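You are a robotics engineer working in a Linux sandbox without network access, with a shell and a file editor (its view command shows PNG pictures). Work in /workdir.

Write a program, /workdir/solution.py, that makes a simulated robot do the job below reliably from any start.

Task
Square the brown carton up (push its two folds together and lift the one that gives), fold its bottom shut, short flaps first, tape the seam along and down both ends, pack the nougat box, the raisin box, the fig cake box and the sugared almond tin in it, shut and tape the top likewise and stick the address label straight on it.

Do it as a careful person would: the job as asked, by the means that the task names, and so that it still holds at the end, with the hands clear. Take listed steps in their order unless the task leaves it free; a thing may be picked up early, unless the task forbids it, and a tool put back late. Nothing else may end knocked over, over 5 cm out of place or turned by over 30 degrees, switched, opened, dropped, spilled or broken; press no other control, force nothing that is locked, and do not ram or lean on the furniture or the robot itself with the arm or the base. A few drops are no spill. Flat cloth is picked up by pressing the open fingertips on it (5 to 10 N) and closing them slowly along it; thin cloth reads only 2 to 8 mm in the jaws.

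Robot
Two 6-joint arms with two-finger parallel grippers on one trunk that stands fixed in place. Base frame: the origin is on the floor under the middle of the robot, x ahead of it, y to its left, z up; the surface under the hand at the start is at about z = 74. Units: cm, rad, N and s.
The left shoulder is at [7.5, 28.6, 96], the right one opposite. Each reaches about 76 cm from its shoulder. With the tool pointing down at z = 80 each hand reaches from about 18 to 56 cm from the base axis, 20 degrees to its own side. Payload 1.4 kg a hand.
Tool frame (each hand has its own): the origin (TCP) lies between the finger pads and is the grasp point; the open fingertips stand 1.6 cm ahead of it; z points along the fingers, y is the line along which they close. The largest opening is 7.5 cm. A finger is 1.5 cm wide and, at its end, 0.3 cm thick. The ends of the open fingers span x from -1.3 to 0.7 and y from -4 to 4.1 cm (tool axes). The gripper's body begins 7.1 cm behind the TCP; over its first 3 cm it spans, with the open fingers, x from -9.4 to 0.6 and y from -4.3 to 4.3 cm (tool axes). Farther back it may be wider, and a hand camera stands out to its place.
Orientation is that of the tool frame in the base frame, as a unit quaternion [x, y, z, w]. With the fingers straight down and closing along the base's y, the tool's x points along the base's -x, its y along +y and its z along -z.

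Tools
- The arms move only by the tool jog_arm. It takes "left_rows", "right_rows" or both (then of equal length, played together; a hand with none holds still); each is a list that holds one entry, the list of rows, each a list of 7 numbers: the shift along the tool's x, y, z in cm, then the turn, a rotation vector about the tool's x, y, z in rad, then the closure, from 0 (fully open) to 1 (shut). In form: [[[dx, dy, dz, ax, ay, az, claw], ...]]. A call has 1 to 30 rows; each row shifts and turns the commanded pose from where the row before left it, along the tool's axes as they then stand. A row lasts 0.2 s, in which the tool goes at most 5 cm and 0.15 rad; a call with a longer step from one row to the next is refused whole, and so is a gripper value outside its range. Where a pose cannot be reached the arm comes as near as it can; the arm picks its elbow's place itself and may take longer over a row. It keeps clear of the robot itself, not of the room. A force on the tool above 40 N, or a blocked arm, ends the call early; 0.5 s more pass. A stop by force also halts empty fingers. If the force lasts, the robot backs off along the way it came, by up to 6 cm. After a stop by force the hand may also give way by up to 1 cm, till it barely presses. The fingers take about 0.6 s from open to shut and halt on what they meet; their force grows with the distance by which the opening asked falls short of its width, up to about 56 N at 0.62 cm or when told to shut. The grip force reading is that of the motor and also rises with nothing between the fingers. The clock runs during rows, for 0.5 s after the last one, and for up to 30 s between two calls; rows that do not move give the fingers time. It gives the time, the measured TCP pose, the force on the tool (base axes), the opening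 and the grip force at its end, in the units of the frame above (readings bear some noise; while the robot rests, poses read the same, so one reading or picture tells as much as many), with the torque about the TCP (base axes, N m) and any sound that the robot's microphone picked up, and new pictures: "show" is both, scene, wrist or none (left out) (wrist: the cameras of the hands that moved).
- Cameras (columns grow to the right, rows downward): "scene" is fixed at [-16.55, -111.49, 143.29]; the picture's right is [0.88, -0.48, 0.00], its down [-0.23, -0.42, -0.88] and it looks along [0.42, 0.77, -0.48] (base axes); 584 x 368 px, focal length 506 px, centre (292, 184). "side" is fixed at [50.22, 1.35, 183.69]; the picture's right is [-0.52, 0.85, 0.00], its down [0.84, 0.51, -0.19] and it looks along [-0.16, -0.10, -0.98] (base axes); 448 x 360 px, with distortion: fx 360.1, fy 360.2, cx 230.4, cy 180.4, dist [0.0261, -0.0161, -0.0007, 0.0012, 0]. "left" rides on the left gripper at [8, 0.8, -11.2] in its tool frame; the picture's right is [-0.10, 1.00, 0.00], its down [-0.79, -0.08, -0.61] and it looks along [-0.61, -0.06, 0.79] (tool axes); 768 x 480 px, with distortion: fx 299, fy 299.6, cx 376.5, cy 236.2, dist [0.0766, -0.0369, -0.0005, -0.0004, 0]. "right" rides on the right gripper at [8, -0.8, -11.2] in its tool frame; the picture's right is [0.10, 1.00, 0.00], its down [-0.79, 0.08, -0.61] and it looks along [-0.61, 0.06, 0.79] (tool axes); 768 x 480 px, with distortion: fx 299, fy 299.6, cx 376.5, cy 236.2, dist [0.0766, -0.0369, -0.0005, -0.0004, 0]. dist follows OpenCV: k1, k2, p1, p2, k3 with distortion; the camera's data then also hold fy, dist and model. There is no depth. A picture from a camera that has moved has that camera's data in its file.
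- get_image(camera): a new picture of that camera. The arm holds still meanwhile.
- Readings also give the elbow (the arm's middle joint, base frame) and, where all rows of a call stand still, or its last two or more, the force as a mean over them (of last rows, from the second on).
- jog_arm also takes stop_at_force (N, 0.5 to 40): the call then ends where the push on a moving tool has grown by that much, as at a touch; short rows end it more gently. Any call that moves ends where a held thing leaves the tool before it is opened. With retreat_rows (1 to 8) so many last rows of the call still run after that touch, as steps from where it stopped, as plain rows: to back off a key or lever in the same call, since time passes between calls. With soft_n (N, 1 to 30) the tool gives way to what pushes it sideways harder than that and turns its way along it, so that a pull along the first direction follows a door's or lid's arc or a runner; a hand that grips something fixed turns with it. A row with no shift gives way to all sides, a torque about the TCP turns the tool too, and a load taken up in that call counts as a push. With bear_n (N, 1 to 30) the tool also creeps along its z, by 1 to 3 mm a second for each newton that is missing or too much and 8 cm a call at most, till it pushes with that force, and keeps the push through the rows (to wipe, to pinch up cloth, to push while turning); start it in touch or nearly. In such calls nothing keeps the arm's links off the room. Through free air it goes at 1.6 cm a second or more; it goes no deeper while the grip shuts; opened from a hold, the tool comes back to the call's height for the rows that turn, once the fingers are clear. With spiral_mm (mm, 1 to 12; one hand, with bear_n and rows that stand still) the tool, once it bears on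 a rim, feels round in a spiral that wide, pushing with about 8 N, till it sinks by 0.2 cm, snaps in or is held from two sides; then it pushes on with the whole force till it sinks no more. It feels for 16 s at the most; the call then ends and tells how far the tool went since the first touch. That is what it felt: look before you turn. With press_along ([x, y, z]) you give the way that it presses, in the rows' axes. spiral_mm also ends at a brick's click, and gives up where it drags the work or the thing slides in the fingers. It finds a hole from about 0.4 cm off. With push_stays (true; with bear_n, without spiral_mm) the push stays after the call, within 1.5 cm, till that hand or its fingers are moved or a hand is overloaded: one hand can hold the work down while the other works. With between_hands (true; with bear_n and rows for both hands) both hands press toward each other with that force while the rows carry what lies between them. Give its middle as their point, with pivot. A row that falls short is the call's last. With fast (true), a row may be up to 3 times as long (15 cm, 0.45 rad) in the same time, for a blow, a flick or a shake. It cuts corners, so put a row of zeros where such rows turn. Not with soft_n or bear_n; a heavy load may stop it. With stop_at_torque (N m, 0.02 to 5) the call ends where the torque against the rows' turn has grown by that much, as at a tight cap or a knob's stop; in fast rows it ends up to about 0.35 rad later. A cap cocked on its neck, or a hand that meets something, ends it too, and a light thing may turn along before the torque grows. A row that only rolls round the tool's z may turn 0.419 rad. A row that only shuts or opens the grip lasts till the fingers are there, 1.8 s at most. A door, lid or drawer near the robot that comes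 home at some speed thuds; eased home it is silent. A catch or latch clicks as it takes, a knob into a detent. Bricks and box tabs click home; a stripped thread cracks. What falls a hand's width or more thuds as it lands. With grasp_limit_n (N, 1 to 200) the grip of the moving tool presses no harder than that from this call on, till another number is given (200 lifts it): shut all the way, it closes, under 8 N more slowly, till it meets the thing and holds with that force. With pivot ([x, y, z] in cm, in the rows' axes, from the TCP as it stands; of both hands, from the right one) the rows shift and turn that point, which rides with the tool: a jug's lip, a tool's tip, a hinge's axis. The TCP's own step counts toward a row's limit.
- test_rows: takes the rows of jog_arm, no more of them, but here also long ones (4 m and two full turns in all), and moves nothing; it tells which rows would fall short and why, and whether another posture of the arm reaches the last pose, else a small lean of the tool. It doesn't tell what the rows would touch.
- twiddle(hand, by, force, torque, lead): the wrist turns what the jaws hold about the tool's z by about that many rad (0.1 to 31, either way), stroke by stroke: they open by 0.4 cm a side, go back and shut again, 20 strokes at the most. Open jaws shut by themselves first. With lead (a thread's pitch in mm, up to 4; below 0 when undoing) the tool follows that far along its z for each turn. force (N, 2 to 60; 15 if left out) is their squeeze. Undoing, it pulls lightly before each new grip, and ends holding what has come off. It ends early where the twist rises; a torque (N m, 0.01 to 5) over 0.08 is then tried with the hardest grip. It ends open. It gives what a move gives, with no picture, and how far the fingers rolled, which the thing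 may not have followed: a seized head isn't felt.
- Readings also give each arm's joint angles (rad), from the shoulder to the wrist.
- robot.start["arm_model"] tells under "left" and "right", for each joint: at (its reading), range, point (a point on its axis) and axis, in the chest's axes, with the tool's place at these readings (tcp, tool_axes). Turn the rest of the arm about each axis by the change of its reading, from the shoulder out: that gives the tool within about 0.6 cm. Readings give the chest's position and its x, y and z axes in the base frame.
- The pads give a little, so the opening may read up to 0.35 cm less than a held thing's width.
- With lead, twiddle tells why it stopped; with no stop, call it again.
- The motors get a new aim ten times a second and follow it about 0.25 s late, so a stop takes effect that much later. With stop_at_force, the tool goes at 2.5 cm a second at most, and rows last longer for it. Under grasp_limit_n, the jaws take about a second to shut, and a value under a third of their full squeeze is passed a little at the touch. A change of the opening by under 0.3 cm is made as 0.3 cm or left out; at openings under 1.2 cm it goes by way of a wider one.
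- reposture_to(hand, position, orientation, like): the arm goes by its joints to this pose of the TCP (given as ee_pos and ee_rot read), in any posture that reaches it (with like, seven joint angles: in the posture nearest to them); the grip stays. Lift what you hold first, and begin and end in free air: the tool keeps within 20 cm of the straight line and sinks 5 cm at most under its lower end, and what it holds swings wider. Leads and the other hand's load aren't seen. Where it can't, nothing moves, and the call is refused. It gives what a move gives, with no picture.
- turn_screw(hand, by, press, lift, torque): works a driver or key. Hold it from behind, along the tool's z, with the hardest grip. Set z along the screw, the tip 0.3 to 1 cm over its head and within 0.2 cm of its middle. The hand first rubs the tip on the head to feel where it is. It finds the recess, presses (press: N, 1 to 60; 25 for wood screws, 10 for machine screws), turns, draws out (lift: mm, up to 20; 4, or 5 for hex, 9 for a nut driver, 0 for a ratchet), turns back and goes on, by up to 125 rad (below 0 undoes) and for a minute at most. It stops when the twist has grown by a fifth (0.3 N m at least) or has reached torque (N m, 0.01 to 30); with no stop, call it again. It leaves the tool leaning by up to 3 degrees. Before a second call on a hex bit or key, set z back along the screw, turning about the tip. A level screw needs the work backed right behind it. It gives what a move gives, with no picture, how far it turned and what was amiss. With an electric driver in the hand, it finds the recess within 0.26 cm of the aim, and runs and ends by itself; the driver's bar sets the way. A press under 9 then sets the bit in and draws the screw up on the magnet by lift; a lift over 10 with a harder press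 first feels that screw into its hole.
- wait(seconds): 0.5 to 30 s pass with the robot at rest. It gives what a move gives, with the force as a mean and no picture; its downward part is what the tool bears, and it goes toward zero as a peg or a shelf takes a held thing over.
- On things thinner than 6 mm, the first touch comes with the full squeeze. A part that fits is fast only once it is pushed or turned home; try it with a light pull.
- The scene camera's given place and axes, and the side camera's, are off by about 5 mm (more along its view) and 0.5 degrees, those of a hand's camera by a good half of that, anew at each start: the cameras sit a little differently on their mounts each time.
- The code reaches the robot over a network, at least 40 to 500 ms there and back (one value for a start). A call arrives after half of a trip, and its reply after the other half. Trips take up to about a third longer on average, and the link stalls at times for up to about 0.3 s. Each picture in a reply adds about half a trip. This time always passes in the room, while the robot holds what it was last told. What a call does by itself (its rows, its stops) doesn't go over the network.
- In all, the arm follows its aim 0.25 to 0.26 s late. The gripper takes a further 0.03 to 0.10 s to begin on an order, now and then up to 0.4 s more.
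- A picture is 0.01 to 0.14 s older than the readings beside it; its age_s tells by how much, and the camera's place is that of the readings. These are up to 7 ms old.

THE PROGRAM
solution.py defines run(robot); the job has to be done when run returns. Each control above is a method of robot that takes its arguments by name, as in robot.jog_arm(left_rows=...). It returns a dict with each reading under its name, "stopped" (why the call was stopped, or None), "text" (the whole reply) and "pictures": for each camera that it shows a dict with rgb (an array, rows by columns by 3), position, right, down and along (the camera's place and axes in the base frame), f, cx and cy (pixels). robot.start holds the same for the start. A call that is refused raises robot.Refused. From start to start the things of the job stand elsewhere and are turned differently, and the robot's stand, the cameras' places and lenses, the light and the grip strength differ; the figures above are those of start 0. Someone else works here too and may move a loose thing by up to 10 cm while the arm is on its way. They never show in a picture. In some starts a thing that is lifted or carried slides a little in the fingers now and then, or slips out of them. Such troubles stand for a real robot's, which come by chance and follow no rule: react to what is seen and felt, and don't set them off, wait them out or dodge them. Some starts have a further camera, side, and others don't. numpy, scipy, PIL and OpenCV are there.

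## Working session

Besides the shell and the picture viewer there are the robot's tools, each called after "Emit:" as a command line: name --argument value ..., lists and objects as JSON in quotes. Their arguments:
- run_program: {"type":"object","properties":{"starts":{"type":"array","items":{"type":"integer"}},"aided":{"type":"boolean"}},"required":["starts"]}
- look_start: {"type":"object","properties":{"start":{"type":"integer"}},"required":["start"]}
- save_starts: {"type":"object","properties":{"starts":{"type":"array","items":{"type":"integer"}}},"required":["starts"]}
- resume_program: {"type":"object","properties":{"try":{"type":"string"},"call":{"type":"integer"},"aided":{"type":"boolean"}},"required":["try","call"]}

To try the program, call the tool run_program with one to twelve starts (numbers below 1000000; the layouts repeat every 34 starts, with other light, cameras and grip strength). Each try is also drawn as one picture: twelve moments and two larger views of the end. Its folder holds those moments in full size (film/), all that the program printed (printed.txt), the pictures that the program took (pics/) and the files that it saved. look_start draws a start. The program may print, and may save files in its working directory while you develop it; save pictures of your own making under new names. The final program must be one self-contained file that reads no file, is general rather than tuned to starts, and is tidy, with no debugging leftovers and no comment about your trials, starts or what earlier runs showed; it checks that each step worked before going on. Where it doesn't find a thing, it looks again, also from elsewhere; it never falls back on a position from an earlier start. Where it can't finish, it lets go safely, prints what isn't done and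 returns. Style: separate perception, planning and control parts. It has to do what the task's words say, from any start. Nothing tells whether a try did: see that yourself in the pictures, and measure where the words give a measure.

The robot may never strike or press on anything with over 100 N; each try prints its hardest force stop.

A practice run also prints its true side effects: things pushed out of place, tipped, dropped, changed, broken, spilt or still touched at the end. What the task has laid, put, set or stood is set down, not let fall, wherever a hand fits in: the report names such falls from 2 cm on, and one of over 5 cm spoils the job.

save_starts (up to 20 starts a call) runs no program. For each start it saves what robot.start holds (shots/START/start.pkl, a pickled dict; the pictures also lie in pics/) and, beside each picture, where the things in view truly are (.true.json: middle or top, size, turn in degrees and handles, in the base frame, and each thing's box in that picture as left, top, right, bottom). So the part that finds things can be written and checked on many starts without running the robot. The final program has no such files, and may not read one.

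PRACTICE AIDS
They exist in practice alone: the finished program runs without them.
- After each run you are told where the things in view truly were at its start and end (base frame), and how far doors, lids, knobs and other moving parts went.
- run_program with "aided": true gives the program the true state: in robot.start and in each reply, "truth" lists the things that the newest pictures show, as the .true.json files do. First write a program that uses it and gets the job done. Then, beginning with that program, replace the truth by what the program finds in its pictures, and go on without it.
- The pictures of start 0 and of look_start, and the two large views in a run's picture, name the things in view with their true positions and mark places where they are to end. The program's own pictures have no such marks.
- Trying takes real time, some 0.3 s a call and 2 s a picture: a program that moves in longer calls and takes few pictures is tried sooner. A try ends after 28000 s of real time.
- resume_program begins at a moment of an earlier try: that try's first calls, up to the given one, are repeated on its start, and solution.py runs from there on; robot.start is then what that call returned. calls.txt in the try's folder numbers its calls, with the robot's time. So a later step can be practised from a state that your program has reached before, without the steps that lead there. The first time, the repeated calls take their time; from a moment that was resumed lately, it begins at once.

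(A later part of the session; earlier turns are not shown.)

View /workdir/view/m_side0.png

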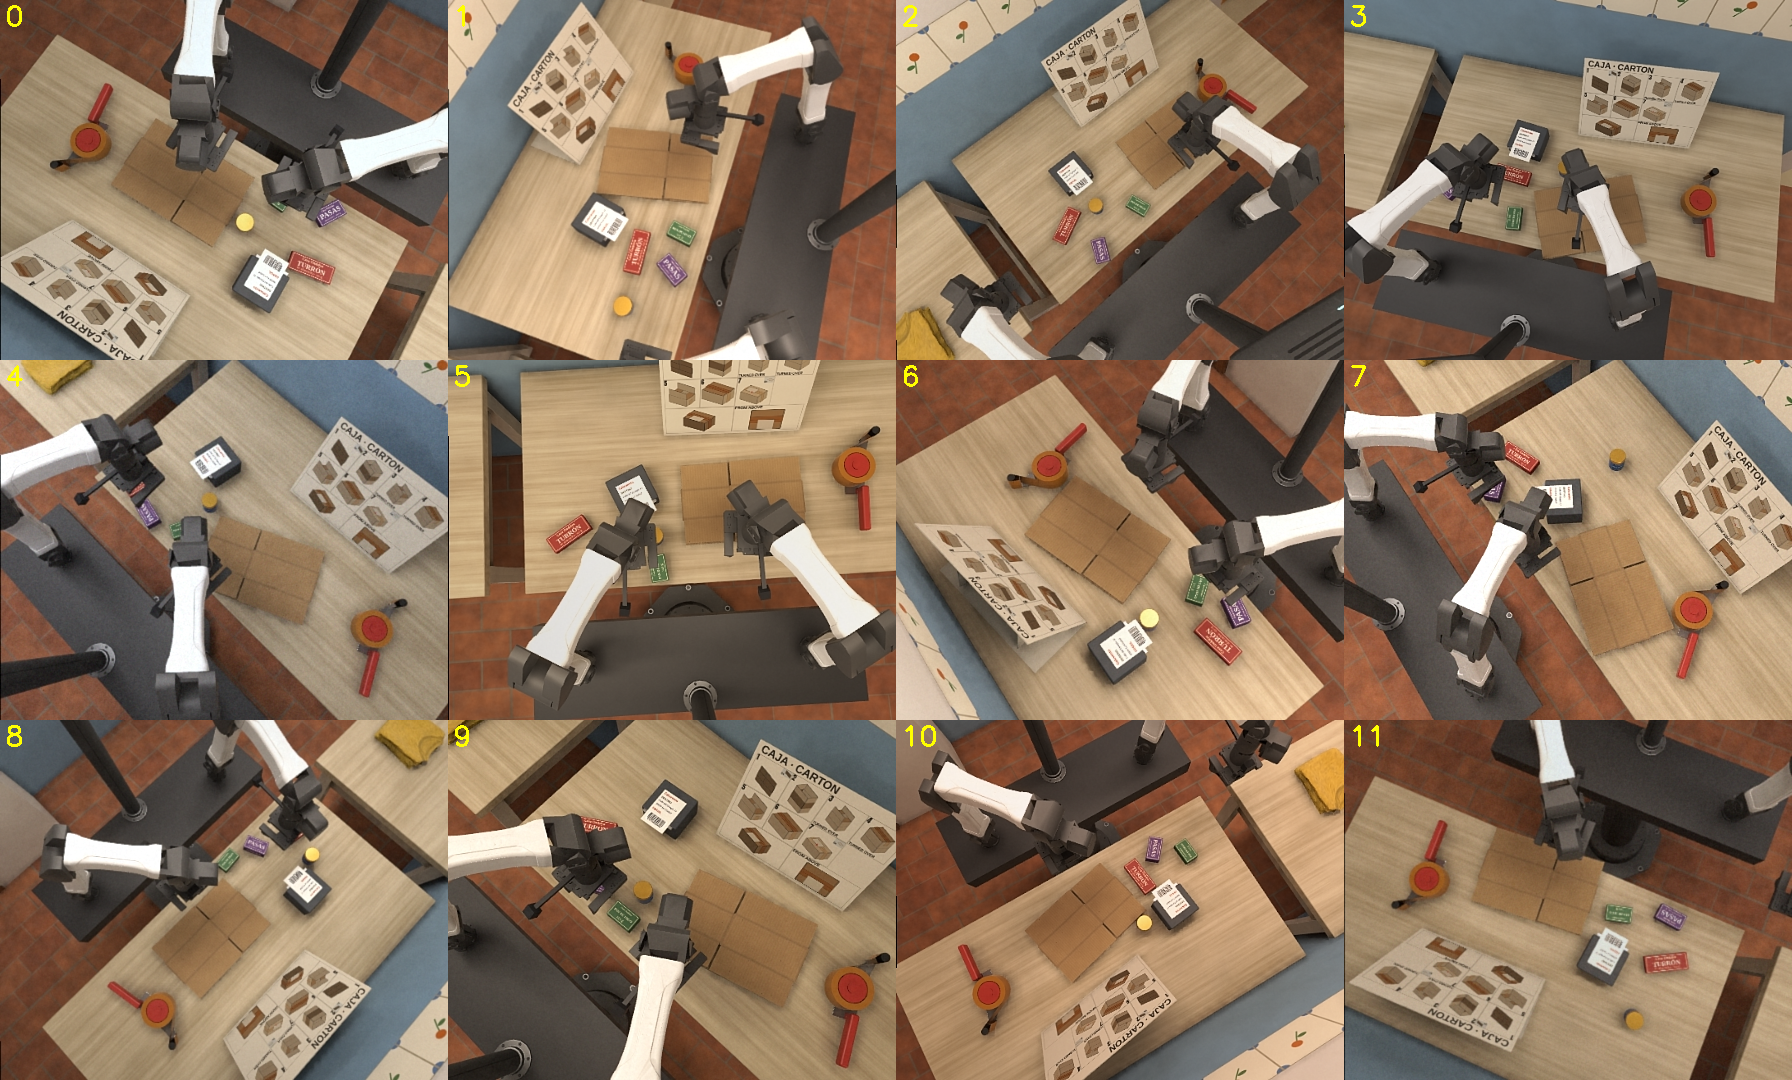

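View /workdir/view/m_scene0.png

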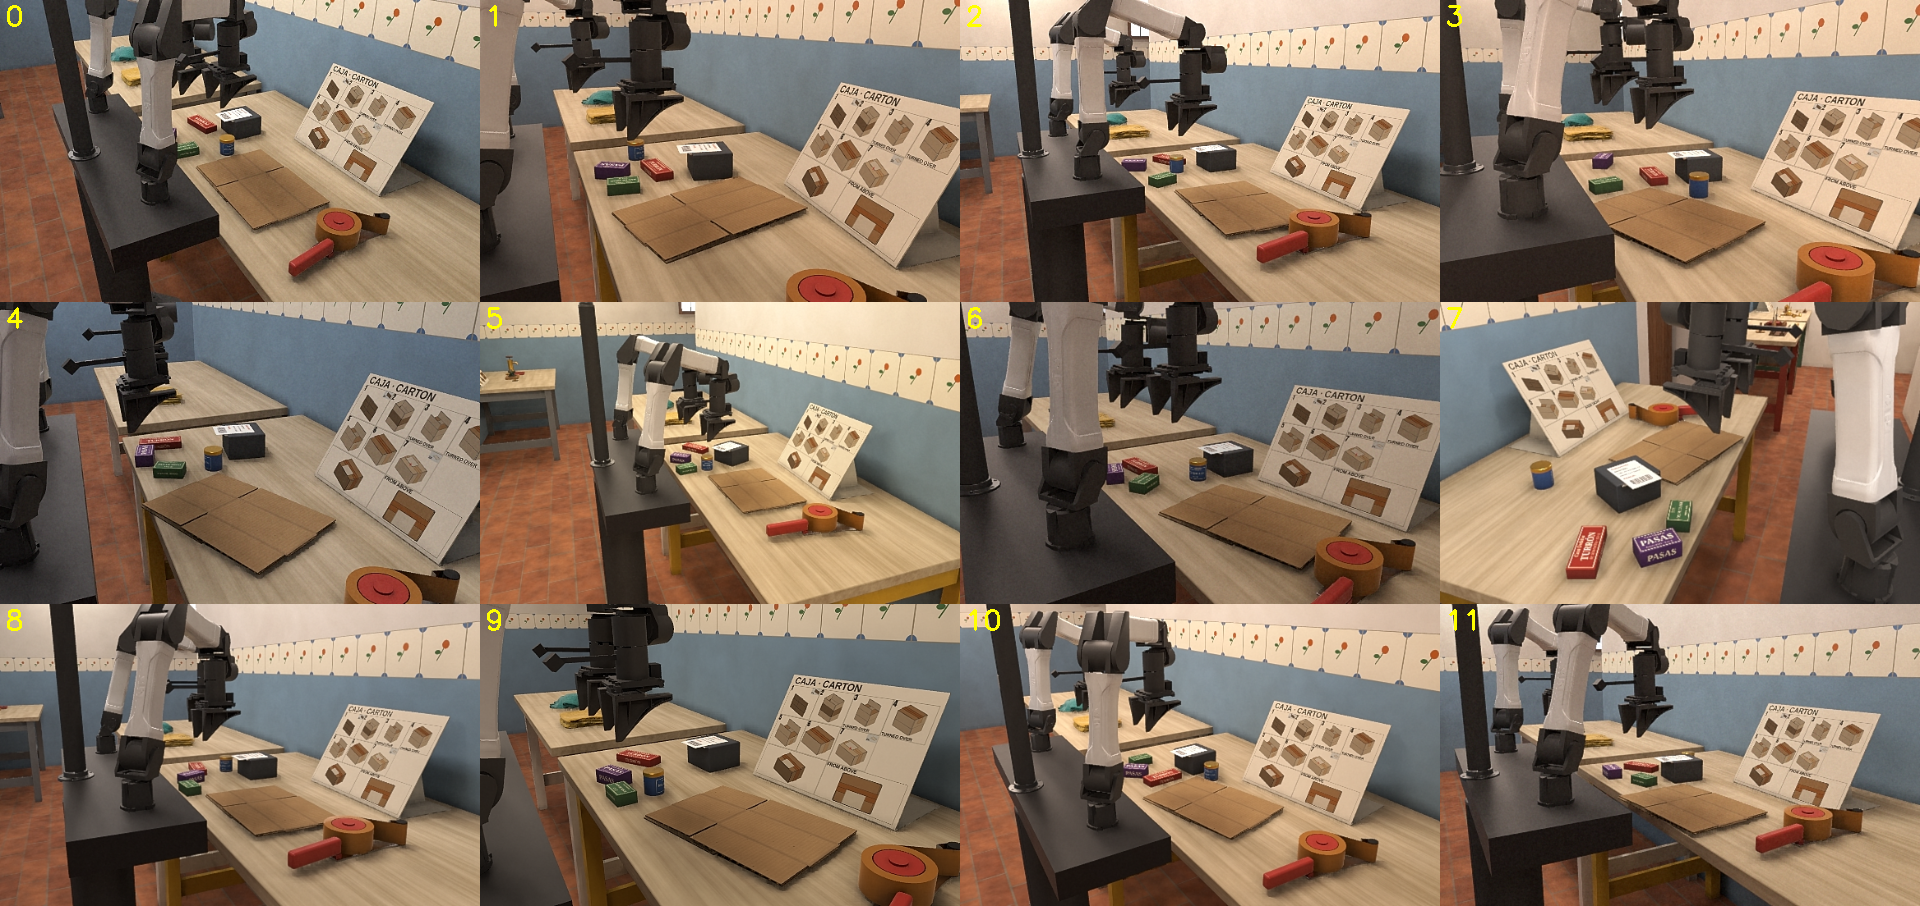

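```bash
cd /workdir; mkdir -p dev; cat > dev/base.py <<'E'
import math, pickle, time
import numpy as np
import cv2
from scipy.spatial.transform import Rotation as Rot

def unit(v):
    v = np.asarray(v, float)
    return v / np.linalg.norm(v)

def frame(z, x_hint):
    z = unit(z); x = np.asarray(x_hint, float); x = unit(x - z * (x @ z))
    return np.column_stack([x, np.cross(z, x), z])

def rot(axis, deg):
    return Rot.from_rotvec(unit(axis) * math.radians(deg)).as_matrix()

def down(yaw=0.0, tilt=0.0):
    """tool pointing down, facing yaw (deg), fingers tilted forward by tilt"""
    return rot([0, 0, 1], yaw) @ rot([0, 1, 0], -tilt) @ np.diag([-1.0, 1, -1])

class Cam:
    def __init__(s, p):
        s.p = np.array(p['position'], float)
        s.R = np.array([p['right'], p['down'], p['along']], float)
        s.K = np.array([[p['f'], 0, p['cx']], [0, p.get('fy', p['f']), p['cy']], [0, 0, 1.0]])
        s.d = np.array(p.get('dist', np.zeros(5)), float)
        s.rgb = p.get('rgb')
    def rays(s, uv):
        uv = np.asarray(uv, float).reshape(-1, 1, 2)
        n = cv2.undistortPoints(uv, s.K, s.d).reshape(-1, 2)
        return np.c_[n, np.ones(len(n))] @ s.R
    def on_z(s, uv, z):
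        r = s.rays(uv)
        return s.p + r * ((z - s.p[2]) / r[:, 2])[:, None]
    def px(s, P):
        c = (np.asarray(P, float).reshape(-1, 3) - s.p) @ s.R.T
        return cv2.projectPoints(c, np.zeros(3), np.zeros(3), s.K, s.d)[0].reshape(-1, 2)
E
python3 - <<'E'
import sys; sys.path.insert(0,'dev')
from base import *
st=pickle.load(open('shots/0/start.pkl','rb'))
c=Cam(st['pictures']['side'])
print(c.on_z([[88,139],[108,86],[93,120],[55,165]],79).round(1))
print('table',c.on_z([[57,35],[408,241]],74).round(1))
print('board',c.on_z([[72,220],[190,295]],74).round(1))
print('platform',c.on_z([[162,70],[428,225]],87).round(1))
E
```

```text
[[ 44.4 -52.6  79. ]
 [ 27.2 -57.3  79. ]
 [ 38.7 -54.8  79. ]
 [ 56.1 -56.2  79. ]]
table [[ 20.  -85.   74. ]
 [ 20.1  45.1  74. ]]
board [[ 67.5 -44.3  74. ]
 [ 67.2  -2.1  74. ]]
platform [[ 16.7 -42.4  87. ]
 [ 17.2  42.5  87. ]]
```

```bash
cd /workdir; cat > dev/exp.py <<'E'
def pose(r, h):
    return np.array(r[h + '_ee_pos'], float), Rot.from_quat(r[h + '_ee_rot']).as_matrix()

def rows_to(p, R, q, Q, claw, step=3.0, turn=0.12):
    rv = Rot.from_matrix(R.T @ Q).as_rotvec()
    n = max(1, math.ceil(np.linalg.norm(q - p) / step), math.ceil(np.linalg.norm(rv) / turn))
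    rows = []
    for i in range(n):
        d = R.T @ (q - p) / n
        rows.append([*d, *(rv / n), claw])
        R = R @ Rot.from_rotvec(rv / n).as_matrix()
    return [[float(x) for x in r] for r in rows]

def run(robot):
    r = robot.start
    print([a for a in dir(robot) if not a.startswith('_')])
    def go(h, q, Q, show='none', claw=0):
        nonlocal r
        p, R = pose(r, h)
        rows = rows_to(p, R, np.array(q, float), Q, claw)
        t = time.time()
        r = robot.jog_arm(**{h + '_rows': [rows]}, show=show)
        p, R = pose(r, h)
        print(h, len(rows), 'err', (p - q).round(2), np.degrees(Rot.from_matrix(R @ Q.T).as_rotvec()).round(1), r[h + '_contact_force'], r[h + '_joint angles'], r['stopped'], r['time'], round(time.time() - t, 2))
    go('right', [45, -25, 100], down(0, 20), 'both')
    print(r['text'])
    print(r.get('truth'))
    for i in range(3):
        r = robot.jog_arm(right_rows=[[[0, 0, 0, 0, 0, 0, 0]]])
        print(r['right_ee_pos'], r['right_ee_rot'], r['right_contact_force'], r['time'])
    print(robot.test_rows(right_rows=[[[0, 0, -60, 0, 0, 0, 0]]]))
    go('right', [55, -25, 95], down(0, 35), 'wrist')
    go('right', [42, -30, 100], down(0, 0))
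    go('right', [45, -55, 92], down(0, 0), 'both')
    go('right', [50, -48, 84], down(-60, 0), 'both')
    go('right', [50, -48, 84], down(-60, 25), 'both')
    go('right', [38, -46, 84], down(-60, 15), 'both')
    go('right', [38, -46, 100], down(0, 0))
    go('left', [42, 13, 92], down(0, 0), 'both')
    go('left', [40, 13, 84], down(0, 30), 'both', claw=1)
E
cat dev/base.py dev/exp.py > solution.py
```

```text
(no output)
```

Emit:
run_program --starts '[0]' --aided true

```text
start 0: the program ran to its end; ended at 27 s after 14 calls; force stops 0; side effects: none; picture: runs/003_start0/film.png
truly, at the start (base frame, cm): brown carton middle [39.7, -14.5, 74.2], turned -90.0 degrees; nougat box middle [41.9, 23.6, 75.2], turned 100.0 degrees; brown carton inside top [35.5, -14.5, 81.8], turned -90.0 degrees; raisin box middle [25.4, 20.5, 75.8], turned 149.0 degrees; fig cake box middle [28.2, 6.5, 75.5], turned -4.0 degrees; sugared almond tin middle [41.0, 0.7, 76.9], turned 12.0 degrees; address label middle [50.2, 13.0, 81.5], turned -90.0 degrees; brown carton left bottom flap middle [31.5, -11.0, 74.8], turned to 0.0 degrees (shut 90.0, open 0.0); brown carton front bottom flap middle [31.1, -14.5, 74.2], turned to 0.0 degrees (shut 90.0, open 0.0); brown carton left wall middle [39.7, -11.0, 74.8], turned to 2.0 degrees (shut 90.0, open 0.0); brown carton back bottom flap middle [31.1, -29.5, 75.1], turned to 0.0 degrees (shut 90.0, open 0.0); brown carton back wall middle [39.7, -29.5, 75.1], turned to 178.0 degrees (shut 90.0, open 0.0); brown carton right bottom flap middle [31.4, -33.0, 74.4], turned to -0.0 degrees (shut 90.0, open 0.0); brown carton left top flap middle [47.9, -11.0, 74.8], turned to 0.0 degrees (shut 90.0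, open 0.0); brown carton right wall middle [39.7, -33.0, 74.4], turned to 2.0 degrees (shut 90.0, open 0.0); brown carton front top flap middle [48.3, -14.5, 74.2], turned to 0.0 degrees (shut 90.0, open 0.0)
truly, at the end (base frame, cm): brown carton middle [39.7, -14.5, 74.2], turned -90.0 degrees; nougat box middle [41.9, 23.6, 75.2], turned 100.0 degrees; brown carton inside top [35.5, -14.5, 81.8], turned -90.0 degrees; raisin box middle [25.4, 20.5, 75.8], turned 149.0 degrees; fig cake box middle [28.2, 6.5, 75.5], turned -4.0 degrees; sugared almond tin middle [41.0, 0.7, 76.9], turned 12.0 degrees; address label middle [50.2, 13.0, 81.5], turned -90.0 degrees; label feeder middle [52.8, 13.0, 77.7], turned -90.0 degrees; red tape gun middle [41.1, -53.6, 76.9], turned 10.0 degrees; brown carton left wall middle [39.7, -11.0, 74.8], turned to 2.0 degrees (shut 90.0, open 0.0); brown carton left top flap middle [47.9, -11.0, 74.8], turned to 0.0 degrees (shut 90.0, open 0.0); brown carton left bottom flap middle [31.5, -11.0, 74.8], turned to 0.0 degrees (shut 90.0, open 0.0); brown carton right wall middle [39.7, -33.0, 74.4], turned to 2.0 degrees (shut 90.0, open 0.0); brown carton right bottom flap middle [31.4, -33.0, 74.4], turned to -0.0 degrees (shut 90.0, open 0.0); brown carton front top flap middle [48.3, -14.5, 74.2], turned to 0.0 degrees (shut 90.0, open 0.0); brown carton front bottom flap middle [31.1, -14.5, 74.2], turned to 0.0 degrees (shut 90.0, open 0.0)
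truly, parts that move: brown carton left bottom flap turns from 90 (shut) to 0 (open) degrees: 0 at the start, 0 to 0 on the way, 0 at the end; brown carton front bottom flap turns from 90 (shut) to 0 (open) degrees: 0 at the start, 0 to 0 on the way, 0 at the end; brown carton left wall turns from 90 (shut) to 0 (open) degrees: 2 at the start, 2 to 2 on the way, 2 at the end; brown carton back bottom flap turns from 90 (shut) to 0 (open) degrees: 0 at the start, 0 to 0 on the way, 0 at the end; brown carton back wall turns from 90 (shut) to 0 (open) degrees: 178 at the start, 178 to 178 on the way, 178 at the end; brown carton right bottom flap turns from 90 (shut) to 0 (open) degrees: -0 at the start, -0 to -0 on the way, -0 at the end; brown carton left top flap turns from 90 (shut) to 0 (open) degrees: 0 at the start, 0 to 0 on the way, 0 at the end; brown carton right wall turns from 90 (shut) to 0 (open) degrees: 2 at the start, 2 to 2 on the way, 2 at the end
.0, -1.0, 0.03], 'pivot': [44.1, -33.0, 74.4], 'now': -0.0, 'shut_open': [90.0, 0.0]}, {'name': 'brown carton right wall', 'centre': [39.7, -33.0, 74.4], 'moves': 'turns', 'axis': [-1.0, 0.0, 0.0], 'pivot': [39.7, -25.5, 74.3], 'now': 2.0, 'shut_open': [90.0, 0.0]}, {'name': 'brown carton front top flap', 'centre': [48.3, -14.5, 74.2], 'handles': [[51.3, -14.5, 74.2]], 'moves': 'turns', 'axis': [0.0, -1.0, 0.0], 'pivot': [44.5, -14.5, 74.2], 'now': 0.0, 'shut_open': [90.0, 0.0]}, {'name': 'brown carton back bottom flap', 'centre': [31.1, -29.5, 75.1], 'handles': [[28.1, -33.1, 75.1]], 'moves': 'turns', 'axis': [0.0, -1.0, 0.0], 'pivot': [34.9, -29.5, 75.1], 'now': 0.0, 'shut_open': [90.0, 0.0]}, {'name': 'brown carton left top flap', 'centre': [47.9, -11.0, 74.8], 'handles': [[50.9, -11.0, 74.8]], 'moves': 'turns',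 'axis': [0.0, 1.0, -0.03], 'pivot': [44.1, -11.0, 74.8], 'now': 0.0, 'shut_open': [90.0, 0.0]}, {'name': 'brown carton left wall', 'centre': [39.7, -11.0, 74.8], 'moves': 'turns', 'axis': [-1.0, 0.0, 0.0], 'pivot': [39.7, -18.5, 74.9], 'now': 2.0, 'shut_open': [90.0, 0.0]}, {'name': 'brown carton left bottom flap', 'centre': [31.5, -11.0, 74.8], 'handles': [[28.5, -13.4, 74.9]], 'moves': 'turns', 'axis': [0.0, -1.0, 0.03], 'pivot': [35.3, -11.0, 74.8], 'now': 0.0, 'shut_open': [90.0, 0.0]}], 'pictures': {}}
right 4 err [0.37 0.33 0.82] [ 0.3 -0.9  0.3] [-1.8, 1.0, 0.3] [0.12, 0.471, 0.0, 1.405, 0.641, 1.634, 0.094] None 7.5 1.69
right 6 err [ 0.3  -0.3  -0.51] [-0.8 -0.6 -0.3] [-0.4, 0.8, -0.4] [-0.002, 0.548, 0.0, 1.063, 1.522, 1.585, 0.003] None 9.7 1.61
right 9 err [-0.7   3.72  1.12] [-0.7  0.   0. ] [-1.9, 1.5, -0.4] [-0.459, 0.909, 0.0, 0.703, 1.524, 1.581, -0.459] None 12.2 2.47
right 9 err [-0.15 -0.25  0.49] [ 0.1 -0.1  0.3] [-0.5, -0.6, 0.3] [-0.447, 1.129, 0.0, 0.632, 1.381, 1.569, 0.593] None 15.1 2.6
right 4 err [-0.22  0.35 -1.66] [ 1.4  1.5 -0. ] [3.3, -0.5, -0.1] [-0.347, 0.733, 0.0, 1.452, 0.648, 1.833, 0.656] None 17.1 1.99
right 5 err [0.39 0.17 0.06] [-1.  -0.4 -0.4] [2.8, -1.5, 1.0] [-0.447, 0.386, 0.0, 1.922, 0.604, 1.731, 0.586] None 19.3 2.28
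right 10 err [-0.58 -0.53  0.49] [-0.3 -1.4 -0.5] [-2.9, 1.6, -2.3] [-0.435, 0.48, 0.0, 1.122, 1.515, 1.566, -0.426] None 22.4 2.3
left 6 err [-0.26 -0.23  0.24] [ 0.3 -0.5  0. ] [0.1, 0.1, 0.0] [0.408, 0.668, 0.0, 1.161, 1.309, 1.578, 0.408] None 24.5 2.42
left 5 err [ 0.11  0.26 -0.58] [-0.2  1.8 -0.2] [1.9, -0.5, 0.1] [0.506, 0.325, 0.0, 2.084, 0.291, 1.799, 0.452] None 26.7 2.33
```

```bash
cd /workdir; ls runs/003_start0 runs/003_start0/*/; cut -c1-330 runs/003_start0/printed.txt | head -40; cat runs/003_start0/calls.txt | cut -c1-200
```

```text
runs/003_start0:
calls.txt
film
film.png
pics
printed.txt
solution.py

runs/003_start0/film/:
00_0s.png
01_2s.png
02_8s.png
03_8s.png
04_12s.png
05_15s.png
06_17s.png
07_19s.png
08_24s.png
09_24s.png
10_27s.png
11_27s.png

runs/003_start0/pics/:
000_left.json
000_left.png
000_right.json
000_right.png
000_scene.json
000_scene.png
000_side.json
000_side.png
001_right.json
001_right.png
001_scene.json
001_scene.png
006_right.json
006_right.png
009_right.json
009_right.png
009_scene.json
009_scene.png
010_right.json
010_right.png
010_scene.json
010_scene.png
011_right.json
011_right.png
011_scene.json
011_scene.png
012_right.json
012_right.png
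012_scene.json
012_scene.png
014_left.json
014_left.png
014_scene.json
014_scene.png
015_left.json
015_left.png
015_scene.json
015_scene.png
['Refused', 'start']
right 7 err [-0.55  0.16  0.05] [ 0.   0.8 -0.1] [0.6, 0.1, -0.1] [0.138, 0.309, 0.0, 1.382, 1.119, 1.616, 0.133] None 2.1 2.33
time: 2.1
left_ee_pos: [26.67, 7.38, 98.44]
left_ee_rot: [-0.001, 1.0, 0.002, 0.007]
left_contact_force: [1.0, -0.2, -0.2]
left_torque: [-0.02, -0.02, 0.02]
left_finger_gap: 7.49
left_gripper_force: 0.1
left_joint angles: [0.74, 0.244, 0.0, 1.531, 1.36, 1.583, 0.742]
left_elbow: [12.18, 24.4, 121.6]
right_ee_pos: [44.45, -24.84, 100.05]
right_ee_rot: [0.001, 0.986, 0.0, 0.167]
right_contact_force: [0.6, 0.1, -0.1]
right_torque: [-0.01, 0.03, -0.01]
right_finger_gap: 7.49
right_gripper_force: 0.1
right_joint angles: [0.138, 0.309, 0.0, 1.382, 1.119, 1.616, 0.133]
right_elbow: [15.89, -28.6, 121.19]
right joints allow a turn about the tool's z of: [1.92, -2.269]
chest position: [-0.02, -0.01, 96.0]
chest axes: [[1.0, 0.0, 0.0], [0.0, 1.0, 0.0], [0.0, 0.0, 1.0]]
[{'name': 'brown carton', 'centre': [39.7, -14.5, 74.2], 'size': [22.0, 9.6, 0.4], 'yaw': -90.0, 'tilt': 0, 'foot_top_z': [74.0, 74.3]}, {'name': 'nougat box', 'centre': [41.9, 23.6, 75.2], 'size': [13.0, 5.2, 2.4], 'yaw': 100.0, 'tilt': 0, 'foot_top_z': [74.0, 76.4]}, {'name': 'brown carton inside', 'top': [35.5, -14.5, 81.8], 
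[44.46, -24.88, 100.04] [0.002, 0.986, 0.001, 0.167] [-2.0, 0.6, -1.0] 3.5
[44.46, -24.88, 100.05] [0.002, 0.986, 0.001, 0.167] [-1.9, 0.0, -0.3] 4.5
[44.47, -24.88, 100.05] [0.002, 0.986, 0.001, 0.167] [-1.2, 0.7, -0.6] 5.6
{'stopped': None, 'text': 'right hand would fall short: row 1 (row 1: joint 4 at its end (1 is at the shoulder); short by 49.0 cm and 0.0 rad; no clear posture reaches the last pose from here)', 'right hand would fall short': 'row 1 (row 1: joint 4 at its end (1 is at the shoulder); short by 49.0 cm and 0.0 rad; no clear posture
right 4 err [0.37 0.33 0.82] [ 0.3 -0.9  0.3] [-1.8, 1.0, 0.3] [0.12, 0.471, 0.0, 1.405, 0.641, 1.634, 0.094] None 7.5 1.69
right 6 err [ 0.3  -0.3  -0.51] [-0.8 -0.6 -0.3] [-0.4, 0.8, -0.4] [-0.002, 0.548, 0.0, 1.063, 1.522, 1.585, 0.003] None 9.7 1.61
right 9 err [-0.7   3.72  1.12] [-0.7  0.   0. ] [-1.9, 1.5, -0.4] [-0.459, 0.909, 0.0, 0.703, 1.524, 1.581, -0.459] None 12.2 2.47
right 9 err [-0.15 -0.25  0.49] [ 0.1 -0.1  0.3] [-0.5, -0.6, 0.3] [-0.447, 1.129, 0.0, 0.632, 1.381, 1.569, 0.593] None 15.1 2.6
right 4 err [-0.22  0.35 -1.66] [ 1.4  1.5 -0. ] [3.3, -0.5, -0.1] [-0.347, 0.733, 0.0, 1.452, 0.648, 1.833, 0.656] None 17.1 1.99
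right 5 err [0.39 0.17 0.06] [-1.  -0.4 -0.4] [2.8, -1.5, 1.0] [-0.447, 0.386, 0.0, 1.922, 0.604, 1.731, 0.586] None 19.3 2.28
right 10 err [-0.58 -0.53  0.49] [-0.3 -1.4 -0.5] [-2.9, 1.6, -2.3] [-0.435, 0.48, 0.0, 1.122, 1.515, 1.566, -0.426] None 22.4 2.3
left 6 err [-0.26 -0.23  0.24] [ 0.3 -0.5  0. ] [0.1, 0.1, 0.0] [0.408, 0.668, 0.0, 1.161, 1.309, 1.578, 0.408] None 24.5 2.42
left 5 err [ 0.11  0.26 -0.58] [-0.2  1.8 -0.2] [1.9, -0.5, 0.1] [0.506, 0.325, 0.0, 2.084, 0.291, 1.799, 0.452] None 26.7 2.33
1 2.1 s jog_arm
2 3.5 s jog_arm
3 4.5 s jog_arm
4 5.6 s jog_arm
5 5.9 s test_rows
6 7.5 s jog_arm
7 9.7 s jog_arm
8 12.2 s jog_arm
9 15.1 s jog_arm
10 17.1 s jog_arm
11 19.3 s jog_arm
12 22.4 s jog_arm
13 24.5 s jog_arm
14 26.7 s jog_arm
```

```bash
cd /workdir; P=runs/003_start0/pics; cat > tools/mont.py <<'E'
import sys,cv2,numpy as np
# mont.py out cols scale files...
out,cols,s=sys.argv[1],int(sys.argv[2]),float(sys.argv[3])
ims=[]
for f in sys.argv[4:]:
    crop=None
    if ':' in f: f,c=f.split(':'); crop=list(map(int,c.split(',')))
    im=cv2.imread(f)
    if crop: im=im[crop[1]:crop[3],crop[0]:crop[2]]
    if ims: im=cv2.resize(im,(ims[0].shape[1],ims[0].shape[0]),interpolation=cv2.INTER_CUBIC if ims[0].shape[1]>im.shape[1] else cv2.INTER_AREA)
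    else: im=cv2.resize(im,None,fx=s,fy=s,interpolation=cv2.INTER_CUBIC if s>1 else cv2.INTER_AREA)
    cv2.putText(im,f.split('/')[-1][:-4],(3,14),0,0.5,(0,255,255),1)
    ims.append(im)
while len(ims)%cols: ims.append(ims[0]*0)
cv2.imwrite(out,np.vstack([np.hstack(ims[i:i+cols]) for i in range(0,len(ims),cols)]))
E
python3 tools/mont.py view/a.png 2 1 $P/009_right.png $P/010_right.png $P/011_right.png $P/012_right.png
python3 -c "
import cv2
im=cv2.imread('$P/006_right.png'); cv2.imwrite('view/b.png',cv2.resize(im[::-1,::-1],None,fx=2,fy=2,interpolation=cv2.INTER_CUBIC))"
```

```text
(no output)
```

View /workdir/view/a.png

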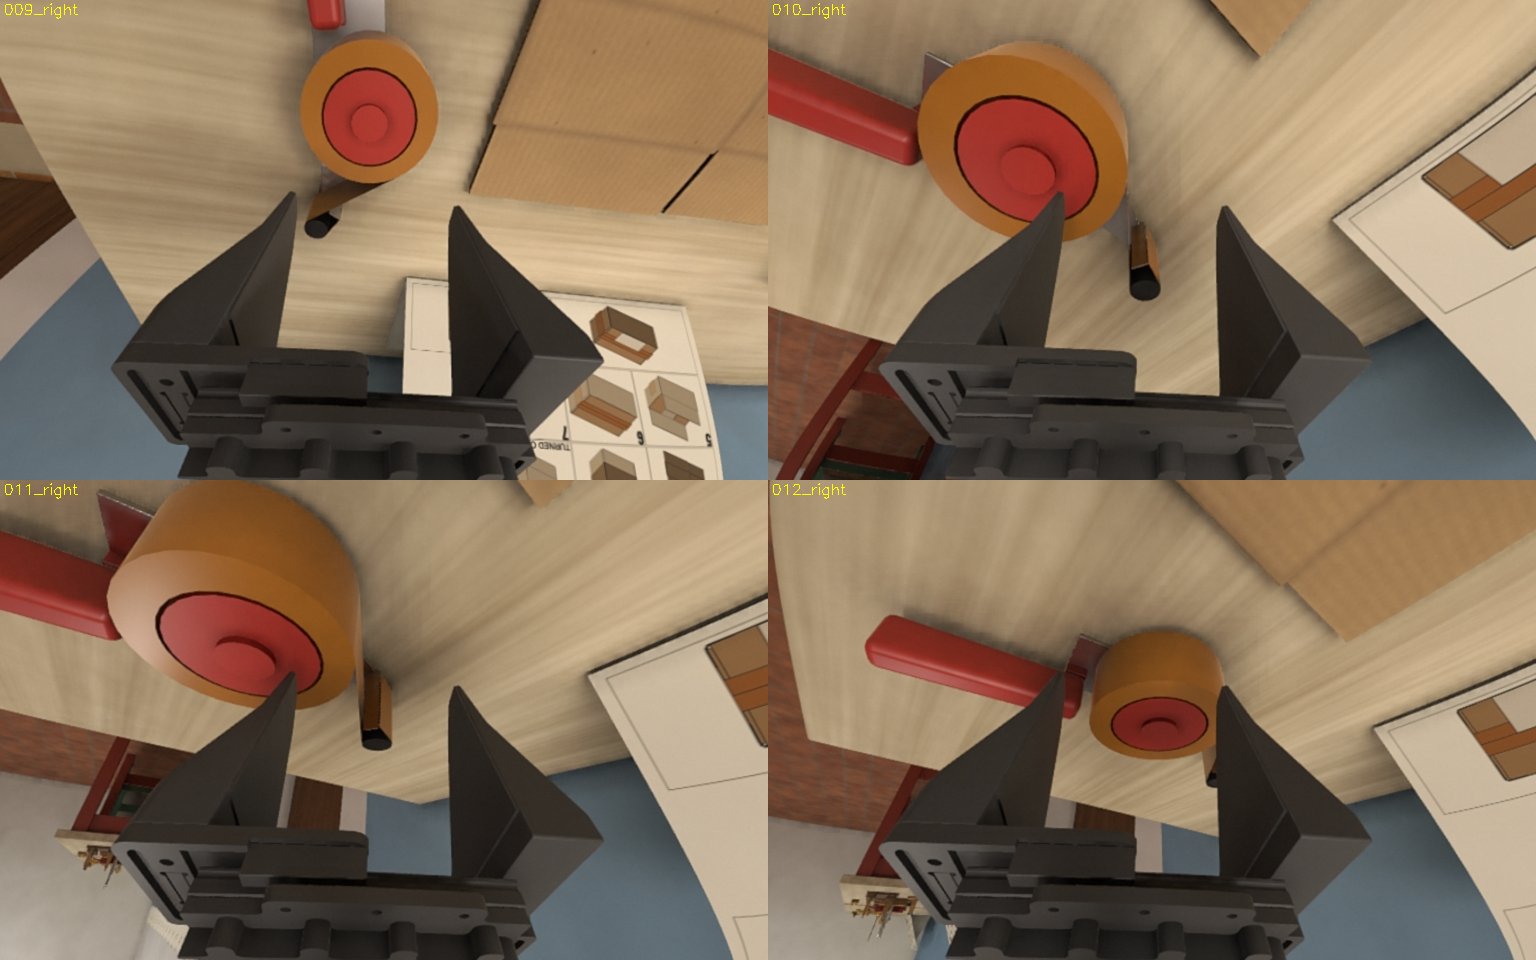

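View /workdir/view/b.png

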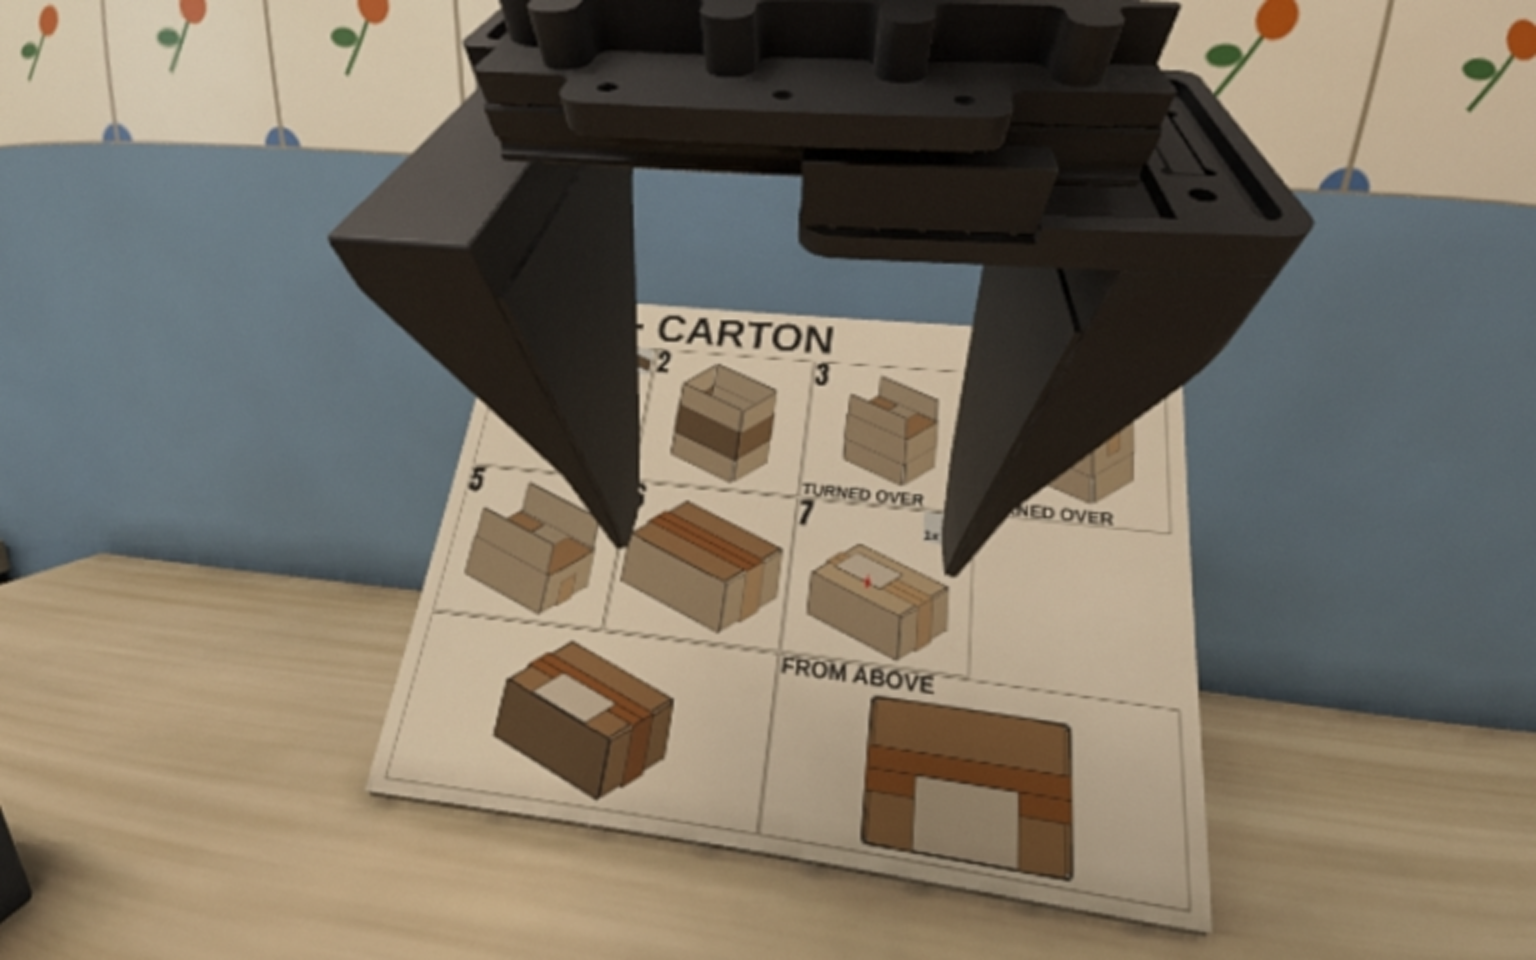

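```bash
cd /workdir; P=runs/003_start0/pics; python3 tools/mont.py view/a.png 3 4 $P/009_right.png:280,140,400,260 $P/010_right.png:310,190,430,310 $P/011_right.png:310,160,430,280; python3 tools/mont.py view/b.png 2 1 $P/014_left.png $P/015_left.png; python3 - <<'E'
import json
for s in range(34):
    for c in ['scene','right','left','side']:
        for t in json.load(open(f'shots/{s}/pics/000_{c}.true.json'))['things']:
            if 'gun' in t['name']: print(s,t); break
        else: continue
        break
E
grep -o "{'name': 'red tape gun'[^}]*}" runs/003_start0/printed.txt | head -2
```

```text
(no output)
```

View /workdir/view/a.png

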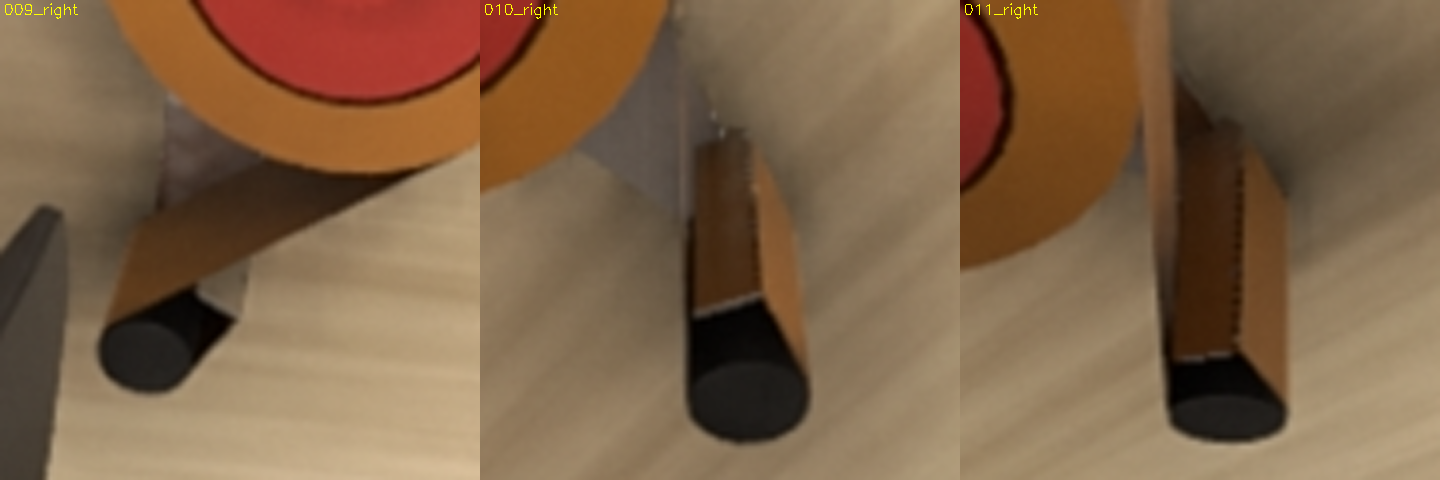

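View /workdir/view/b.png

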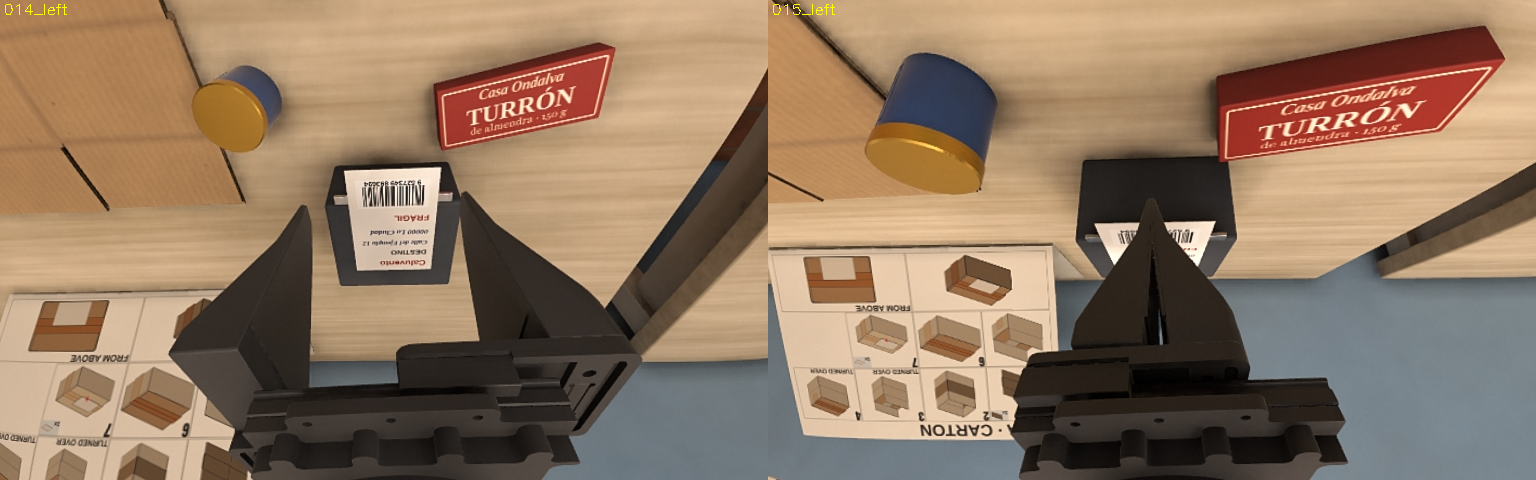

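View /workdir/runs/003_start0/film.png

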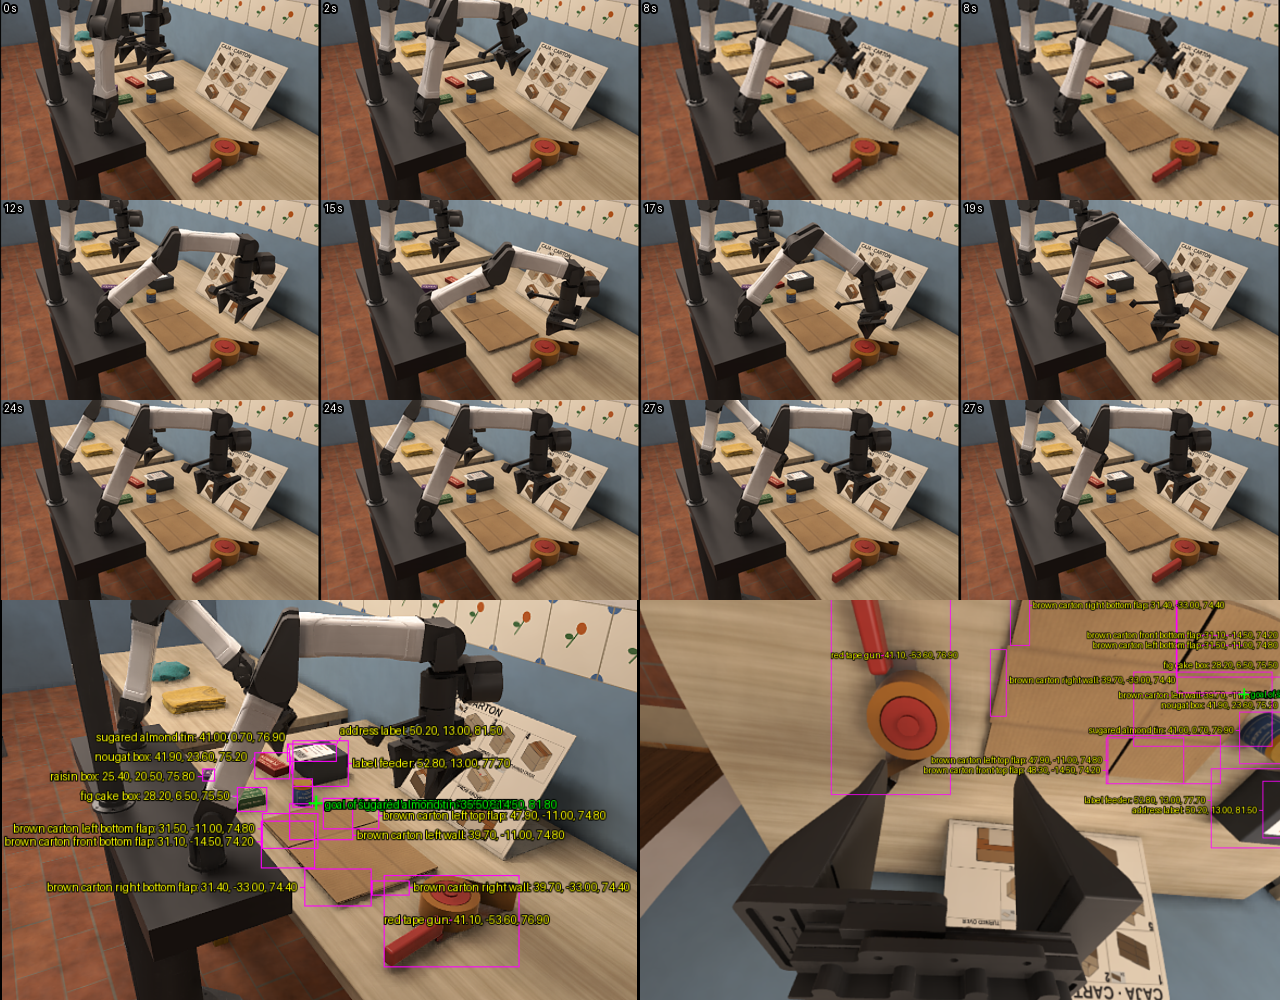

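Emit:
save_starts --starts '[34,35,68,100,1000,2001,30002,400003,777,888]'

```text
shots/34: start.pkl, pics/000_scene.true.json, pics/000_right.true.json, pics/000_left.true.json, pics/000_side.true.json
shots/35: start.pkl, pics/000_scene.true.json, pics/000_right.true.json, pics/000_left.true.json, pics/000_side.true.json
shots/68: start.pkl, pics/000_scene.true.json, pics/000_right.true.json, pics/000_left.true.json, pics/000_side.true.json
shots/100: start.pkl, pics/000_scene.true.json, pics/000_right.true.json, pics/000_left.true.json, pics/000_side.true.json
shots/1000: start.pkl, pics/000_scene.true.json, pics/000_right.true.json, pics/000_left.true.json, pics/000_side.true.json
shots/2001: start.pkl, pics/000_scene.true.json, pics/000_right.true.json, pics/000_left.true.json, pics/000_side.true.json
shots/30002: start.pkl, pics/000_scene.true.json, pics/000_right.true.json, pics/000_left.true.json, pics/000_side.true.json
shots/400003: start.pkl, pics/000_scene.true.json, pics/000_right.true.json, pics/000_left.true.json, pics/000_side.true.json
shots/777: start.pkl, pics/000_scene.true.json, pics/000_right.true.json, pics/000_left.true.json, pics/000_side.true.json
shots/888: start.pkl, pics/000_scene.true.json, pics/000_right.true.json, pics/000_left.true.json, pics/000_side.true.json
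```

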